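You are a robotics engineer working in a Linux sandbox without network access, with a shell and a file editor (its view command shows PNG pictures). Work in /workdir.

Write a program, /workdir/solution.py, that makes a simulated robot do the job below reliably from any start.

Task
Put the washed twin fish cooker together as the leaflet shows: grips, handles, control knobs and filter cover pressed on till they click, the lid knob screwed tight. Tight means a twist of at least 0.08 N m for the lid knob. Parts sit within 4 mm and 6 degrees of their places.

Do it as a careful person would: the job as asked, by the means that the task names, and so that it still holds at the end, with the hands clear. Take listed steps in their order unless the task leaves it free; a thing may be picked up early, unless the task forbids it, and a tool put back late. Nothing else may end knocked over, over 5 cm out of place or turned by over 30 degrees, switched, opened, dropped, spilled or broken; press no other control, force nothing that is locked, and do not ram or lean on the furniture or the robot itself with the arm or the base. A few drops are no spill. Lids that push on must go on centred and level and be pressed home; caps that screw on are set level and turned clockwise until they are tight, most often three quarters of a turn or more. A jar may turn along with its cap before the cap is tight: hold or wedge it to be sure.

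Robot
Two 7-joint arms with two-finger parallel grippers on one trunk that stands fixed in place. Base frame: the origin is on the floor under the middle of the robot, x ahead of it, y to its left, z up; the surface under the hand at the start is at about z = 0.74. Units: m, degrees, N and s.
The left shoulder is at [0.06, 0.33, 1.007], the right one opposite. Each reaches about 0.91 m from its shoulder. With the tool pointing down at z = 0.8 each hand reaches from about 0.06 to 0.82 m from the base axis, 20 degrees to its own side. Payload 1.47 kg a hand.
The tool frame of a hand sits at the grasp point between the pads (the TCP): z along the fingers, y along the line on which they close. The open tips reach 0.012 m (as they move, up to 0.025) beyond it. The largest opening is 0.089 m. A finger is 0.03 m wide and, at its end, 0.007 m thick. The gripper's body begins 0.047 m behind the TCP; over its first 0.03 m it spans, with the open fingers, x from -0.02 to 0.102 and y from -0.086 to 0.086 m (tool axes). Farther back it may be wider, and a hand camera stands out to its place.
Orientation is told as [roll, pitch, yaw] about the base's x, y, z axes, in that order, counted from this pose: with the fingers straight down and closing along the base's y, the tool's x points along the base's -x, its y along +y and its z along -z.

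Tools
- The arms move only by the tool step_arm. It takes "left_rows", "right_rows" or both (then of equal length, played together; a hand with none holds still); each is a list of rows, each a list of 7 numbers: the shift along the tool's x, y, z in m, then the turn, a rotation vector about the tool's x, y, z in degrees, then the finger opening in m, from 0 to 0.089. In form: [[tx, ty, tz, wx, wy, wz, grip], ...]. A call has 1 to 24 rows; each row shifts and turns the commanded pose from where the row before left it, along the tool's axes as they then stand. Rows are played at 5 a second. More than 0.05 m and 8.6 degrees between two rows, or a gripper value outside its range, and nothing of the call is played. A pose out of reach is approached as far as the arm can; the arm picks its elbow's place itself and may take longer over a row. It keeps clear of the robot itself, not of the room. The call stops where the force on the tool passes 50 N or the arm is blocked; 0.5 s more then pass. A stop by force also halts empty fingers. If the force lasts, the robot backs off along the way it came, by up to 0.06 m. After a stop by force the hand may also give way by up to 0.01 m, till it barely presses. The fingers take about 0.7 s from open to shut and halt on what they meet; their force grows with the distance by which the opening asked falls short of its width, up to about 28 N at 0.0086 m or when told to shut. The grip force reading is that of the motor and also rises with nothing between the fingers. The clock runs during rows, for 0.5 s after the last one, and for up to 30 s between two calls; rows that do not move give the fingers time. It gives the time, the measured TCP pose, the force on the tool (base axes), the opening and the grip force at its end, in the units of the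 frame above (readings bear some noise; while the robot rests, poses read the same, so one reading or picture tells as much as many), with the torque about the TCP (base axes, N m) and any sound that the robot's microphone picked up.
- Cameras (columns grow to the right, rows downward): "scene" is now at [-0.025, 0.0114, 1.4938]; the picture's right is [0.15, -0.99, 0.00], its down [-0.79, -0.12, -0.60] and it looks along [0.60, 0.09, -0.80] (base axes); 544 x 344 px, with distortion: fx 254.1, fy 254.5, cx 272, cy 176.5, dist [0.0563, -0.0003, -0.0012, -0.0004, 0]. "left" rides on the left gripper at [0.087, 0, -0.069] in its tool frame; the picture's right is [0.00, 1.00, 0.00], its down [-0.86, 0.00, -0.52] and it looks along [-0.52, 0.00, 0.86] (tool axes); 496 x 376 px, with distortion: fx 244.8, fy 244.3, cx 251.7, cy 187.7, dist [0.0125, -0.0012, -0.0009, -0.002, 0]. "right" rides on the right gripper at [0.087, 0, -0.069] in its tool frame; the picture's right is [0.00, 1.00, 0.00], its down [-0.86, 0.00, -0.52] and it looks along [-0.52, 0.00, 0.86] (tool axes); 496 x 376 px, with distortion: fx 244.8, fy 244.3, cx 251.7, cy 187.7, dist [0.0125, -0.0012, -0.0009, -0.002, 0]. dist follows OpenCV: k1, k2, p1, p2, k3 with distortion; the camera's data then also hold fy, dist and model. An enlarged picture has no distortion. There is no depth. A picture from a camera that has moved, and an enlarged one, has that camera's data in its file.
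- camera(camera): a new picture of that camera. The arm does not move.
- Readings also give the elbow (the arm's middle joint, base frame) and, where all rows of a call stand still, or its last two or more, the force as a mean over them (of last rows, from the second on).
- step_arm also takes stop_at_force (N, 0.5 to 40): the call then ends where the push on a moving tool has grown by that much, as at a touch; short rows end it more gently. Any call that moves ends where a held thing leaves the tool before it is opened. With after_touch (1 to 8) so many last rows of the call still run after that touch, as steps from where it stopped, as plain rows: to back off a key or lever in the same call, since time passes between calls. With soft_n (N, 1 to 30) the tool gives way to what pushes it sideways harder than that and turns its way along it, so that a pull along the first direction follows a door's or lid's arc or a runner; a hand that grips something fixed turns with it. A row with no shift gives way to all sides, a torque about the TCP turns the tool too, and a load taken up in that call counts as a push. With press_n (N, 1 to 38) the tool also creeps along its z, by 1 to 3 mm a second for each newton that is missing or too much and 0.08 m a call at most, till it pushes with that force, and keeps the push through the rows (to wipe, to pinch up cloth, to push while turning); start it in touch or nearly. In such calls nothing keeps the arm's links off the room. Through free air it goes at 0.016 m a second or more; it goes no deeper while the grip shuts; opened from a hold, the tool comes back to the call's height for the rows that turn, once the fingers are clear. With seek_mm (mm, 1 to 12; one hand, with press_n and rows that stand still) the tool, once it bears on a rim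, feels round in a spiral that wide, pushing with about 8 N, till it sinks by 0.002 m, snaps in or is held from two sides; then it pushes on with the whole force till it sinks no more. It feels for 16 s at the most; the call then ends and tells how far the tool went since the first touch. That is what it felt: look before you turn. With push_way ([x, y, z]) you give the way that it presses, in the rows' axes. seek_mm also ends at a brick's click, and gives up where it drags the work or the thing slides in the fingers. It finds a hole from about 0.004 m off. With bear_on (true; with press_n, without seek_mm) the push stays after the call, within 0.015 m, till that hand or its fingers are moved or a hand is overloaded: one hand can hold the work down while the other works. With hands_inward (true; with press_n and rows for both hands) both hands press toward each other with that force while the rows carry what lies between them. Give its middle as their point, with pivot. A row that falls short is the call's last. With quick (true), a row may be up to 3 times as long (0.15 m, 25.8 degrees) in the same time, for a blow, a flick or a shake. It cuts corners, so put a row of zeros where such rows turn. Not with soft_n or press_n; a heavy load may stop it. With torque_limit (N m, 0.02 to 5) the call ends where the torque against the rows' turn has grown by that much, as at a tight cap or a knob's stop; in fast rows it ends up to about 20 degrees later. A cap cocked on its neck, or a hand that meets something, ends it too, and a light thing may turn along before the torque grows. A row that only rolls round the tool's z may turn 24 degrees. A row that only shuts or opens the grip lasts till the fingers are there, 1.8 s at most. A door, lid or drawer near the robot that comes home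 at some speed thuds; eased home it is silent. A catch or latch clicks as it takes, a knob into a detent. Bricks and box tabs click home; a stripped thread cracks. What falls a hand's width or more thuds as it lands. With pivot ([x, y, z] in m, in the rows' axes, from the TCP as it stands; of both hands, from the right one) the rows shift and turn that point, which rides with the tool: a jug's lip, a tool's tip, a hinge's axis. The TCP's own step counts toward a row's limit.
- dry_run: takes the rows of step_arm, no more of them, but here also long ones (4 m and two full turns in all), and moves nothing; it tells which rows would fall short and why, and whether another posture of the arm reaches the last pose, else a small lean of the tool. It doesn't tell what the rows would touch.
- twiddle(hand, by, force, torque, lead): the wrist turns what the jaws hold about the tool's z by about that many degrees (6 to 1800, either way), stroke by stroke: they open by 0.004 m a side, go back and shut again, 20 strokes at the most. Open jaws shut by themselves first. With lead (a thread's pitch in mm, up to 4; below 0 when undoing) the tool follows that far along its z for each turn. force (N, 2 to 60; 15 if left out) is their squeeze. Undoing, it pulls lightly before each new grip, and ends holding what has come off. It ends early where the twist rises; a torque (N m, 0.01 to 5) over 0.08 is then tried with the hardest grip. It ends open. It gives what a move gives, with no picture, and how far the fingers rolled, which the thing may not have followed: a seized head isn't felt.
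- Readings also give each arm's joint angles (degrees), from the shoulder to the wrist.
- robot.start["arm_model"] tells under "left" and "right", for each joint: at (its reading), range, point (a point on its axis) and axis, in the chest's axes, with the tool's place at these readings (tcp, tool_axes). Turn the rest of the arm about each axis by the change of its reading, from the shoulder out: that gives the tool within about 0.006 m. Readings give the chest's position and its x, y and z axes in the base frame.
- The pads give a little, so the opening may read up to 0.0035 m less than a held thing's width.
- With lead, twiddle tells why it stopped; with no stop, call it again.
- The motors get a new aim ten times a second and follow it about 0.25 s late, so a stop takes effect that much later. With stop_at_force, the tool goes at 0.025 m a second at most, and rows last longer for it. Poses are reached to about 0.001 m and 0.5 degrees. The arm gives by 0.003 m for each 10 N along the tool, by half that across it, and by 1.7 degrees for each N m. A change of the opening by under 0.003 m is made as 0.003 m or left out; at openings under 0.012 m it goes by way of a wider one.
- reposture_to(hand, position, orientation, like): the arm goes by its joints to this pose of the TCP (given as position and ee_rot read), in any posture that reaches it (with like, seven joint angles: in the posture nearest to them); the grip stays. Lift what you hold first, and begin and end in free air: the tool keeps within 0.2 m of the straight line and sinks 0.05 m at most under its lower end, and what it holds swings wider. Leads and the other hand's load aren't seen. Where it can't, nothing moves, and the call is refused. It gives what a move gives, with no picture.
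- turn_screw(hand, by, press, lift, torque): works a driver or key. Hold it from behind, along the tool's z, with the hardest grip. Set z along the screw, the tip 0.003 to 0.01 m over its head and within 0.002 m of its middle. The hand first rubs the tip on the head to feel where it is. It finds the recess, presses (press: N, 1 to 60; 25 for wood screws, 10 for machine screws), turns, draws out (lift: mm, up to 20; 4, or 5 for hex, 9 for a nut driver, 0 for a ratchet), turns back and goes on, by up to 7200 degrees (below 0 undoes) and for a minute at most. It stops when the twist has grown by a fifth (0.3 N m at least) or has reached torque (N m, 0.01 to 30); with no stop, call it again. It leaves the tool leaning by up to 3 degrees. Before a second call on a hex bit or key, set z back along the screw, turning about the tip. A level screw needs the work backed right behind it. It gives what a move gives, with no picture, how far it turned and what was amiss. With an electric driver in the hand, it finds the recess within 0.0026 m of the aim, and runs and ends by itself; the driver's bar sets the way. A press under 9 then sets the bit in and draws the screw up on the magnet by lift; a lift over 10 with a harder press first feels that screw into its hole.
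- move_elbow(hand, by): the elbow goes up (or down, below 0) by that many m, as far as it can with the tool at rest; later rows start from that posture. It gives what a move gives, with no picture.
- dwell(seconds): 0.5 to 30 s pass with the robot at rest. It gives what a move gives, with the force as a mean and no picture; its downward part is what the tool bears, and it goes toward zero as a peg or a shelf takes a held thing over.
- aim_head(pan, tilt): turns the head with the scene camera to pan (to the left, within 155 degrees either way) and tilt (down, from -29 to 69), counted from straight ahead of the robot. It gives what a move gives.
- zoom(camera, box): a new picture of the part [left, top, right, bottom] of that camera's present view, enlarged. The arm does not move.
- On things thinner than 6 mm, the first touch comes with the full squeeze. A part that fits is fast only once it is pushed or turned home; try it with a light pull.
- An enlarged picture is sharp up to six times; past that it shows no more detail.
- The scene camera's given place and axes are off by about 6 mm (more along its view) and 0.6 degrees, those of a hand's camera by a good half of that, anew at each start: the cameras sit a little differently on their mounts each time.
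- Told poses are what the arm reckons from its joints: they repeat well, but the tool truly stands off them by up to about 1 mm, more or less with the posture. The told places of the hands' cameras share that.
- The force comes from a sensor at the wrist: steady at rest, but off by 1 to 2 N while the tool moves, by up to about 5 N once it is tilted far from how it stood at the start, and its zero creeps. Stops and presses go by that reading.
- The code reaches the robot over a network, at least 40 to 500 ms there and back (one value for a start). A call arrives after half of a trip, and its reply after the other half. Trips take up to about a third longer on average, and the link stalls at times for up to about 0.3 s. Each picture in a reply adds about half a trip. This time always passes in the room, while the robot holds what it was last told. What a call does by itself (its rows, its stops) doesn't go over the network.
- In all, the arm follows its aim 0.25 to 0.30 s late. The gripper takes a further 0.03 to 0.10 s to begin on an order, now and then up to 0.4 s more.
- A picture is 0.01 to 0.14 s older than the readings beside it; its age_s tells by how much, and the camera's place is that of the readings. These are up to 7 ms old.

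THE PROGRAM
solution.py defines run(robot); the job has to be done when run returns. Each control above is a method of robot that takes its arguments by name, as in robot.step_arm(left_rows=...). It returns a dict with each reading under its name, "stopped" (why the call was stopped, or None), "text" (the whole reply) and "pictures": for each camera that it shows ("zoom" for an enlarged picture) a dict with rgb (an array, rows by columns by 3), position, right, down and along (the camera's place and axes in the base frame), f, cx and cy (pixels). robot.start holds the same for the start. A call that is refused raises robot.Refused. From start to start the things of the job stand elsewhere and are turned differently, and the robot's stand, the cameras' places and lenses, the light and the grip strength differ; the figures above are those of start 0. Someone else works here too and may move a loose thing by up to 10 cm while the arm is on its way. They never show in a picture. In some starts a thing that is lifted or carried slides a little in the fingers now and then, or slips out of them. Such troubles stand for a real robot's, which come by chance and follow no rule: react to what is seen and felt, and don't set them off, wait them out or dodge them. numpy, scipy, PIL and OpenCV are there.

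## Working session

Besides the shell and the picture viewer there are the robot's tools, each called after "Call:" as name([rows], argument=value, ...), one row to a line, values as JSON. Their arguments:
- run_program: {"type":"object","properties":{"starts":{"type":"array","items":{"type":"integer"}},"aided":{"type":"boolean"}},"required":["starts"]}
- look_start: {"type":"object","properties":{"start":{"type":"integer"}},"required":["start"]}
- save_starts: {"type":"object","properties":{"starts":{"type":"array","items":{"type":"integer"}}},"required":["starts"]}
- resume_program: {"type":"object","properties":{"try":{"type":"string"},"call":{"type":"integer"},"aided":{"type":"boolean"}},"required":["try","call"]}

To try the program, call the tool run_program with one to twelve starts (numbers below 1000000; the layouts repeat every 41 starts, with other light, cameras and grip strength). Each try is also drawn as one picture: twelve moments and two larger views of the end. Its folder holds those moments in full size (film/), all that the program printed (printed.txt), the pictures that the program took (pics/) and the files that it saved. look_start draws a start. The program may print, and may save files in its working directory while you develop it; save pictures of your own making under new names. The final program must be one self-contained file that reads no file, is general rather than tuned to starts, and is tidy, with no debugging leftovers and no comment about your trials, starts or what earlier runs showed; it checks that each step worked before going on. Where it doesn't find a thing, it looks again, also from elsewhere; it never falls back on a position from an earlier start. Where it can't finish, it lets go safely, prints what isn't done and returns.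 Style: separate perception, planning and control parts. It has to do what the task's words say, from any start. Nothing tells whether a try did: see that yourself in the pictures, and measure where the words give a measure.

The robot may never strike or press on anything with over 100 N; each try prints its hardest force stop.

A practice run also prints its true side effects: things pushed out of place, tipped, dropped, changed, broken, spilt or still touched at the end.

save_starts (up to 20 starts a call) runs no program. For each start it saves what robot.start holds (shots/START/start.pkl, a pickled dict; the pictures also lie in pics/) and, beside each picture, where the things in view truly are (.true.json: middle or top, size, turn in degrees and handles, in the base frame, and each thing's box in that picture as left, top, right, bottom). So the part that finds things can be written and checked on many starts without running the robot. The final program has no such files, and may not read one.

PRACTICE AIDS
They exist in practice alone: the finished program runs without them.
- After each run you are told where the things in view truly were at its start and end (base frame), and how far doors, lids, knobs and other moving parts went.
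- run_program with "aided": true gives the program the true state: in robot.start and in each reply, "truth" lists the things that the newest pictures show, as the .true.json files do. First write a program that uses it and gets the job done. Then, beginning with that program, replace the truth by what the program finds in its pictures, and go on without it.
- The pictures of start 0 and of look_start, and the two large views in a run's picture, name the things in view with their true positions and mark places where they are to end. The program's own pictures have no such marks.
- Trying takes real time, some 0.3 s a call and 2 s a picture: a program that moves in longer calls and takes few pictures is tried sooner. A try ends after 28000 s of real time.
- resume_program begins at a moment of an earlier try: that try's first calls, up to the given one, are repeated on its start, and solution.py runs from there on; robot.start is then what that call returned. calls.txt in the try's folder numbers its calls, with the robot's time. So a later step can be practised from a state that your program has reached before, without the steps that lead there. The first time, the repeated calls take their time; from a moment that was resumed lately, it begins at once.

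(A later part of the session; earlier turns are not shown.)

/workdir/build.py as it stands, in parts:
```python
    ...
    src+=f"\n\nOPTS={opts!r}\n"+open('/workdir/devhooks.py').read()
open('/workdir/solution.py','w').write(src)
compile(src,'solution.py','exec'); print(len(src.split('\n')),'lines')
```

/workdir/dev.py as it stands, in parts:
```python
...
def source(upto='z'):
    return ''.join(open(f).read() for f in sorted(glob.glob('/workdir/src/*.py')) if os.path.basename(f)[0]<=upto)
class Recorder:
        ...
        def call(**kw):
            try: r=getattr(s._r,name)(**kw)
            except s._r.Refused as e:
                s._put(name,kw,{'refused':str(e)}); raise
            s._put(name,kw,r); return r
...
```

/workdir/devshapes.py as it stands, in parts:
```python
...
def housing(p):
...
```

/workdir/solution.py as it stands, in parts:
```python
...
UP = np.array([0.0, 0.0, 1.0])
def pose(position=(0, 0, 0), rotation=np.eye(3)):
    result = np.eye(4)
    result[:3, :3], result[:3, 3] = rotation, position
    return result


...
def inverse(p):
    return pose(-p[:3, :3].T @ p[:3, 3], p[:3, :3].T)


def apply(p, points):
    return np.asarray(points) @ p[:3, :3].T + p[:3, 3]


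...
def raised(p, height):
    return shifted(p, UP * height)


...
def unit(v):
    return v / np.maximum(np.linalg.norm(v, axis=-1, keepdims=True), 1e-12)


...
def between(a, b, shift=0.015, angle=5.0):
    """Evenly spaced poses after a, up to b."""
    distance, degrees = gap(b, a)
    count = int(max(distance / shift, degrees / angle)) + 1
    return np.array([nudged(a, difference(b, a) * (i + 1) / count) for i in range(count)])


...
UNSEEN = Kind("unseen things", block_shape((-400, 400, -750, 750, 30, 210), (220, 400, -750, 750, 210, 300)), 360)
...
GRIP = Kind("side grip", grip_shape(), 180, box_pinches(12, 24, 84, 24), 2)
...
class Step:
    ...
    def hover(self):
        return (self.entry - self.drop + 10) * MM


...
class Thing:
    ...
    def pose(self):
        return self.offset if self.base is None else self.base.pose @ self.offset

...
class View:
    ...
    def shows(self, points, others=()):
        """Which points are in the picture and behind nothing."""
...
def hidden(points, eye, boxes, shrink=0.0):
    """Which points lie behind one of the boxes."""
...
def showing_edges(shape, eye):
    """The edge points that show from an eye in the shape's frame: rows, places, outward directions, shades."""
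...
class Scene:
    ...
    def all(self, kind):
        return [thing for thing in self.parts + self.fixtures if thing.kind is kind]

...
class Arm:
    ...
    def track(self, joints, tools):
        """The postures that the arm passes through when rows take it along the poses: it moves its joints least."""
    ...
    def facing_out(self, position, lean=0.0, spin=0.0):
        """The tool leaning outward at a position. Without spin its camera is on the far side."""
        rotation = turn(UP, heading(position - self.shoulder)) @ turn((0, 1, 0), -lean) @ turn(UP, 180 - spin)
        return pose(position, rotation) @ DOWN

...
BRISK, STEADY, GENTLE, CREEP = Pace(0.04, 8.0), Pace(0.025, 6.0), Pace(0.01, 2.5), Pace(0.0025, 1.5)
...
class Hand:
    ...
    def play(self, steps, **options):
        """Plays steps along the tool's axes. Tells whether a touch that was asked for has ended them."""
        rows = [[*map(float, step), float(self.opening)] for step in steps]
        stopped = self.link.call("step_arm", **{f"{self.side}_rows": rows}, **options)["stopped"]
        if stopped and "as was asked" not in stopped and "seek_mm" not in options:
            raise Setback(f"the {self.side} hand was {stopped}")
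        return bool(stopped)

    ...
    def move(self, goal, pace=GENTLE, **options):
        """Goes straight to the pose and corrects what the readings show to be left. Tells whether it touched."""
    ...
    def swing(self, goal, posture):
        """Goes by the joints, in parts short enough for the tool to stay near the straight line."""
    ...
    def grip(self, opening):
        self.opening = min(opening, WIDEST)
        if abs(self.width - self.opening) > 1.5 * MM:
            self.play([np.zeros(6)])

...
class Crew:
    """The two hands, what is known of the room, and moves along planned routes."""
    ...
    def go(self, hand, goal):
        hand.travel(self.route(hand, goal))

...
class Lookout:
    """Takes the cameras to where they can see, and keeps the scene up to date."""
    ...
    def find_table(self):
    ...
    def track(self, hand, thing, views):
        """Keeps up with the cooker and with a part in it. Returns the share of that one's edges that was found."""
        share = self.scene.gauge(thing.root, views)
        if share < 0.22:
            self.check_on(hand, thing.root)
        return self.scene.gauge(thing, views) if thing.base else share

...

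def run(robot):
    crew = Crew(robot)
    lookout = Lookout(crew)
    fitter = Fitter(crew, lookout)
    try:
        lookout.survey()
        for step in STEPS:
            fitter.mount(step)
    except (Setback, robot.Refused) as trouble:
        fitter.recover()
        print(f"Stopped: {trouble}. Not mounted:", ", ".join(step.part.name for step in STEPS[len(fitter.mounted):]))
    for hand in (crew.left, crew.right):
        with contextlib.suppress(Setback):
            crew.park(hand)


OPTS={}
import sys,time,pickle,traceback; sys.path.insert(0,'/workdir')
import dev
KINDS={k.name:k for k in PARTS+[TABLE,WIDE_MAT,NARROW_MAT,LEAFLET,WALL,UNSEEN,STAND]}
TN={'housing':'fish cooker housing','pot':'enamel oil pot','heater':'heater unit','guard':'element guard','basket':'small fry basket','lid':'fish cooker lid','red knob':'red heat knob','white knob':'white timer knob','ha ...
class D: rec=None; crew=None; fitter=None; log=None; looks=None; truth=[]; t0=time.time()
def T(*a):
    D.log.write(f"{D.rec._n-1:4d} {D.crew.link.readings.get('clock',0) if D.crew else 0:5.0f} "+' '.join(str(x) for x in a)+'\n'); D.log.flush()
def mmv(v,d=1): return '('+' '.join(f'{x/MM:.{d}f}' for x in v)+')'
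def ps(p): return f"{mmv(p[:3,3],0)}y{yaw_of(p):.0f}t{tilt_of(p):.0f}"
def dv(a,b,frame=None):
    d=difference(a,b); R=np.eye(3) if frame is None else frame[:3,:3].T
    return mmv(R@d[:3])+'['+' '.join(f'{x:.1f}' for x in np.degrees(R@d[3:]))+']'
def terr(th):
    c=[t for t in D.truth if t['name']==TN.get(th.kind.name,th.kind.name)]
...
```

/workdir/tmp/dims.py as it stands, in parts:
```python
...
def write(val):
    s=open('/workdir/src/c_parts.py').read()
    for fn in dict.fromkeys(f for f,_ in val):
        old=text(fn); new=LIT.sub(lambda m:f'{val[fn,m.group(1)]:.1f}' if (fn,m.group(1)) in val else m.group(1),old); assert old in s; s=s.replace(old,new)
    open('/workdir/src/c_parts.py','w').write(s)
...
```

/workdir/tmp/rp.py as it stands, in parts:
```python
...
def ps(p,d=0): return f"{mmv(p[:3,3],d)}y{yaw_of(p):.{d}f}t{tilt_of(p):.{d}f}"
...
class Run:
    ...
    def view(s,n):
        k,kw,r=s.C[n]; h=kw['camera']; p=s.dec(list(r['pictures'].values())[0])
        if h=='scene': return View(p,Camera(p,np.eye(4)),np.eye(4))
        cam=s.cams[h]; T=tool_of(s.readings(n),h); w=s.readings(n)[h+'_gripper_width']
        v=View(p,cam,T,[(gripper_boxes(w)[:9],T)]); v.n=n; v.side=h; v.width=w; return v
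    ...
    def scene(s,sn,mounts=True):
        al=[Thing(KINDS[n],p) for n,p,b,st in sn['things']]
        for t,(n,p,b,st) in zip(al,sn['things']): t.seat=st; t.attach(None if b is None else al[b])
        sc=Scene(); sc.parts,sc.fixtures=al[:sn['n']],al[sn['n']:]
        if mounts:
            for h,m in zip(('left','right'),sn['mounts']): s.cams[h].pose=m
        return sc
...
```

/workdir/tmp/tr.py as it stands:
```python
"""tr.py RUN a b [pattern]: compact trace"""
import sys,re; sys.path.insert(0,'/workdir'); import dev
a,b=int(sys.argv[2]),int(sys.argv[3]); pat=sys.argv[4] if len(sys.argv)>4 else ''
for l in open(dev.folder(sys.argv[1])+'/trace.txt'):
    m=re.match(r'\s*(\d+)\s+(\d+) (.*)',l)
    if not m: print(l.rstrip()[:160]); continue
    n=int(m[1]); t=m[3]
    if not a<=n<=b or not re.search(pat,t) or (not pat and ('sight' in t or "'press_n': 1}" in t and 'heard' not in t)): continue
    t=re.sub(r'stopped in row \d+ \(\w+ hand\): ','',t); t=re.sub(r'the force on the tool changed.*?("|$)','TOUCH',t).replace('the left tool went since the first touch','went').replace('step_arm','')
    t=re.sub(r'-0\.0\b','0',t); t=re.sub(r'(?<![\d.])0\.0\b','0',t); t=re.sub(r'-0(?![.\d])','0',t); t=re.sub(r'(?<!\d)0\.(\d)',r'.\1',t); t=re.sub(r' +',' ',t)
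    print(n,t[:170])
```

View /workdir/tmp/m.png

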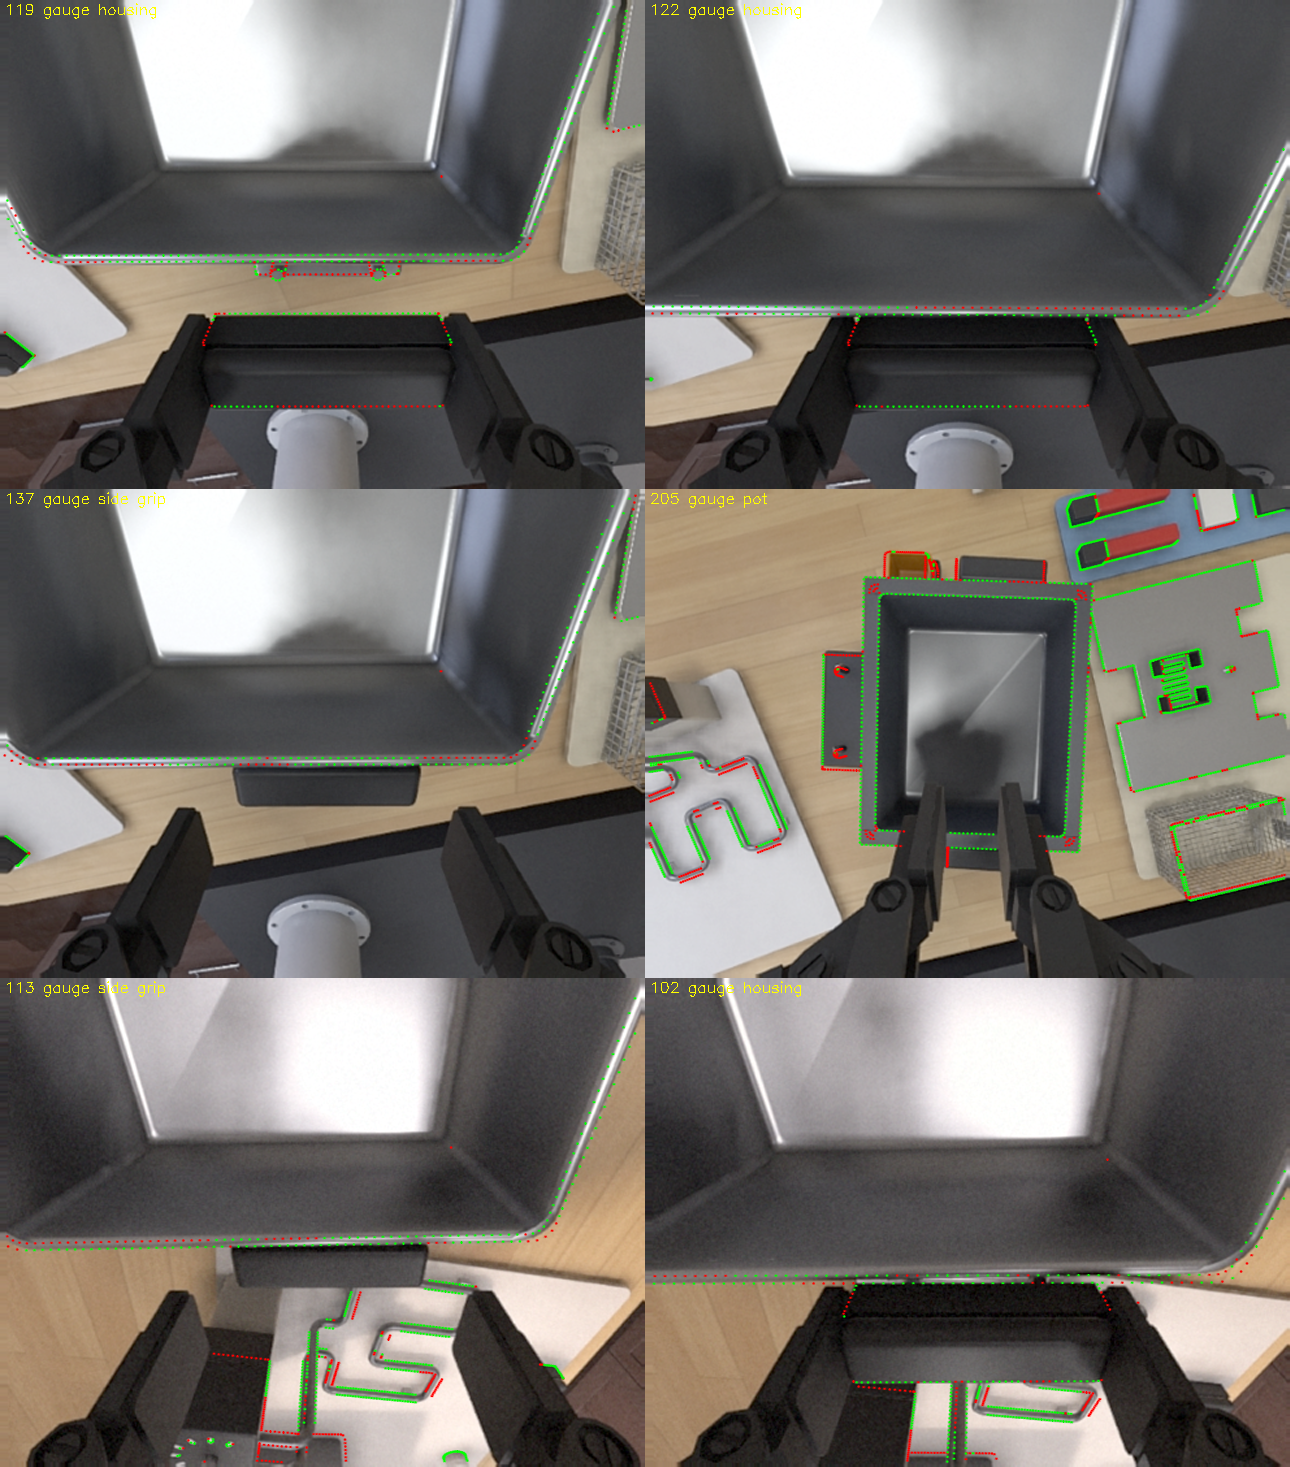

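```bash
cd /workdir
python - <<'EOF'
import dev
src=dev.source()+'''
def run(robot):
    crew=Crew(robot); h=crew.left; L=Lookout(crew); L.find_table()
    crew.scene.fixtures=[t for t in crew.scene.fixtures if t.kind is not UNSEEN]
    h.grip(0)
    def P(tag):
        r=crew.link.readings; print(tag,np.round((h.pose[:3,3]-base[:3,3])*1000,1).tolist(),r['left_wrist_force'],r.get('left_mean force'),(r['stopped'] or '')[:60])
    for xy in ((0.40,0.22),(0.70,0.45)):
        top=h.arm.facing_out(np.array([*xy,0.80]),0)
        crew.go(h,raised(top,0.15)); h.move(top)
        down=[0,0,1]
        def touch():
            global base
            h.move(top); h.move(raised(top,-0.05),CREEP,stop_at_force=4); base=h.pose
        def up(tag):
            h.play([[0,0,-0.01,0,0,0]]*3+[[0]*6]); P(tag+' up30')
        g=globals()
        touch(); base=g['base']
        z=[np.zeros(6)]
        h.play(z*4,press_n=24,soft_n=2); P('A press'); crew.link.call('dwell',seconds=0.5); P(' dwell'); up(' ')
        touch(); base=g['base']; h.play(z*4,press_n=24,soft_n=2); P('B press'); crew.link.call('move_elbow',hand='left',by=0.001); P(' elbow'); up(' ')
        touch(); base=g['base']; h.play([[0,0,0.0015,0,0,0]]*20,stop_at_force=24); P('F rows'); up(' ')
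        touch(); base=g['base']; h.play([[0,0,0.0015,0,0,0]]*20,stop_at_force=24,soft_n=2); P('G rows soft'); up(' ')
        touch(); base=g['base']; h.play(z*4,press_n=24); P('H press'); h.play(z*6,press_n=1); P(' relax'); up(' ')
        for lean in (0.15,0.3):
            touch(); base=g['base']; way=unit(h.pose[:3,:3].T@(-UP+lean*unit((h.arm.shoulder-h.pose[:3,3])*(1,1,0))))
            h.play(z*4,press_n=24,push_way=way.tolist()); P(f'I lean{lean}'); h.play(z*6,press_n=1,push_way=way.tolist()); P(' relax'); up(' ')
        touch(); base=g['base']; h.play(z*4,press_n=24,soft_n=2); P('C press'); goal=raised(h.pose,0.03); h.swing(goal,h.arm.track(h.joints,between(h.pose,goal))[-1]); P(' swing'); up(' ')
        h.move(raised(top,0.15))
'''
open('solution.py','w').write(src.replace("            global base\n","            g=globals()\n").replace("stop_at_force=4); base=h.pose","stop_at_force=4); g['base']=h.pose"))
EOF
cd tmp && python - <<'EOF'
from rp import *
R=Run('024_start4'); l=[l for l in R.looks if any(v[0]==137 for v in l[2])][-1]; S=R.scene(l[3]); v=R.view(137)
for t in S.all(GRIP):
    rows,points,across,shades=showing_edges(t.kind.shape,apply(inverse(t.pose),v.eye)); P=apply(t.pose,points); print(ps(t.pose),len(P),v.shows(P).sum(),[(o.kind.name,int(v.shows(P,[o]).sum())) for o in S.parts if o is not t][:3], [int(hidden(apply(inverse(v.carrier),P),apply(inverse(v.carrier),v.eye),b[None]).sum()) for b in v.blockers[0][0]])
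EOF
```

```text
(361 239 830)y-16t0 63 63 [('housing', 0), ('pot', 63), ('heater', 63)] [0, 0, 0, 0, 0, 0, 0, 0, 0]
(314 588 748)y97t0 120 25 [('housing', 25), ('pot', 25), ('heater', 25)] [0, 0, 0, 0, 0, 0, 0, 0, 0]
```

Call:
run_program(starts=[4], aided=true)

```text
start 4: the program crashed; ended at 12 s after 4 calls; force stops 1, the hardest at 51 N; side effects: twin case is still touched; picture: runs/025_start4/film.png
truly, at the start (base frame, m): fish cooker housing middle [0.513, 0.244, 0.802], turned -15.0 degrees; enamel oil pot middle [0.522, 0.864, 0.798], turned -18.0 degrees; heater unit middle [0.509, 0.589, 0.817], turned -82.0 degrees; element guard middle [0.491, -0.369, 0.778], turned -16.0 degrees; small fry basket middle [0.289, -0.048, 0.795], turned 0.0 degrees; small fry basket middle [0.289, -0.268, 0.795], turned 0.0 degrees; drip cup middle [0.281, 0.633, 0.768], turned -80.0 degrees; fish cooker lid middle [0.486, -0.055, 0.763], turned 0.0 degrees; grease filter middle [0.69, -0.13, 0.752], turned 0.0 degrees; charcoal filter middle [0.69, -0.2, 0.752], turned 0.0 degrees; red heat knob middle [0.238, 0.902, 0.756], turned -42.0 degrees; white timer knob middle [0.312, 0.835, 0.756], turned -142.0 degrees; basket handle middle [0.663, -0.013, 0.757], turned 0.0 degrees; side grip middle [0.314, 0.588, 0.76], turned -82.0 degrees; basket handle middle [0.717, -0.013, 0.757], turned 0.0 degrees; side grip middle [0.311, 0.504, 0.76], turned -48.0 degrees
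truly, at the end (base frame, m): fish cooker housing middle [0.513, 0.244, 0.802], turned -15.0 degrees; enamel oil pot middle [0.522, 0.864, 0.798], turned -18.0 degrees; heater unit middle [0.509, 0.589, 0.817], turned -82.0 degrees; element guard middle [0.491, -0.369, 0.778], turned -16.0 degrees; small fry basket middle [0.289, -0.048, 0.795], turned 0.0 degrees; small fry basket middle [0.289, -0.268, 0.795], turned 0.0 degrees; drip cup middle [0.281, 0.633, 0.768], turned -80.0 degrees; fish cooker lid middle [0.486, -0.055, 0.763], turned 0.0 degrees; grease filter middle [0.69, -0.13, 0.752], turned 0.0 degrees; charcoal filter middle [0.69, -0.2, 0.752], turned 0.0 degrees; white timer knob middle [0.312, 0.835, 0.756], turned -142.0 degrees; basket handle middle [0.663, -0.013, 0.757], turned 0.0 degrees; side grip middle [0.314, 0.588, 0.76], turned -82.0 degrees; basket handle middle [0.717, -0.013, 0.757], turned 0.0 degrees; side grip middle [0.311, 0.504, 0.76], turned -48.0 degrees; filter cover middle [0.663, -0.282, 0.754], turned 92.0 degrees
Traceback (most recent call last):
  File "solution.py", line 2315, in run
    crew.go(h,raised(top,0.15)); h.move(top)
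                                 ~~~~~~^^^^^
  File "solution.py", line 1818, in move
    if self.follow([goal], pace, **options):
       ~~~~~~~~~~~^^^^^^^^^^^^^^^^^^^^^^^^^
  File "solution.py", line 1809, in follow
    if self.play([np.r_[move[:3], np.degrees(move[3:])] for move in moves] + [np.zeros(6)], **options):
       ~~~~~~~~~^^^^^^^^^^^^^^^^^^^^^^^^^^^^^^^^^^^^^^^^^^^^^^^^^^^^^^^^^^^^^^^^^^^^^^^^^^^^^^^^^^^^^^
  File "solution.py", line 1792, in play
    raise Setback(f"the {self.side} hand was {stopped}")
<run_path>.Setback: the left hand was stopped in row 18 (left hand): the force on the tool passed its limit at 51 N (the readings are from after the stop); the commanded pose is now the measured one
```

```bash
cd /workdir; ls; wc -l src/*
```

```text
__pycache__
ba.py
build.py
dev.py
devhooks.py
devlib.py
devshapes.py
dimfit.py
lab.py
lg.sh
montage.py
old
ortho.py
pics
rect.py
runs
shots
shw.py
solution.py
src
start0
tmp
   154 src/a_geometry.py
   104 src/b_shape.py
   408 src/c_parts.py
   274 src/d_vision.py
   241 src/e_search.py
   156 src/f_arm.py
   380 src/g_plan.py
   162 src/h_control.py
   426 src/i_job.py
  2305 total
```

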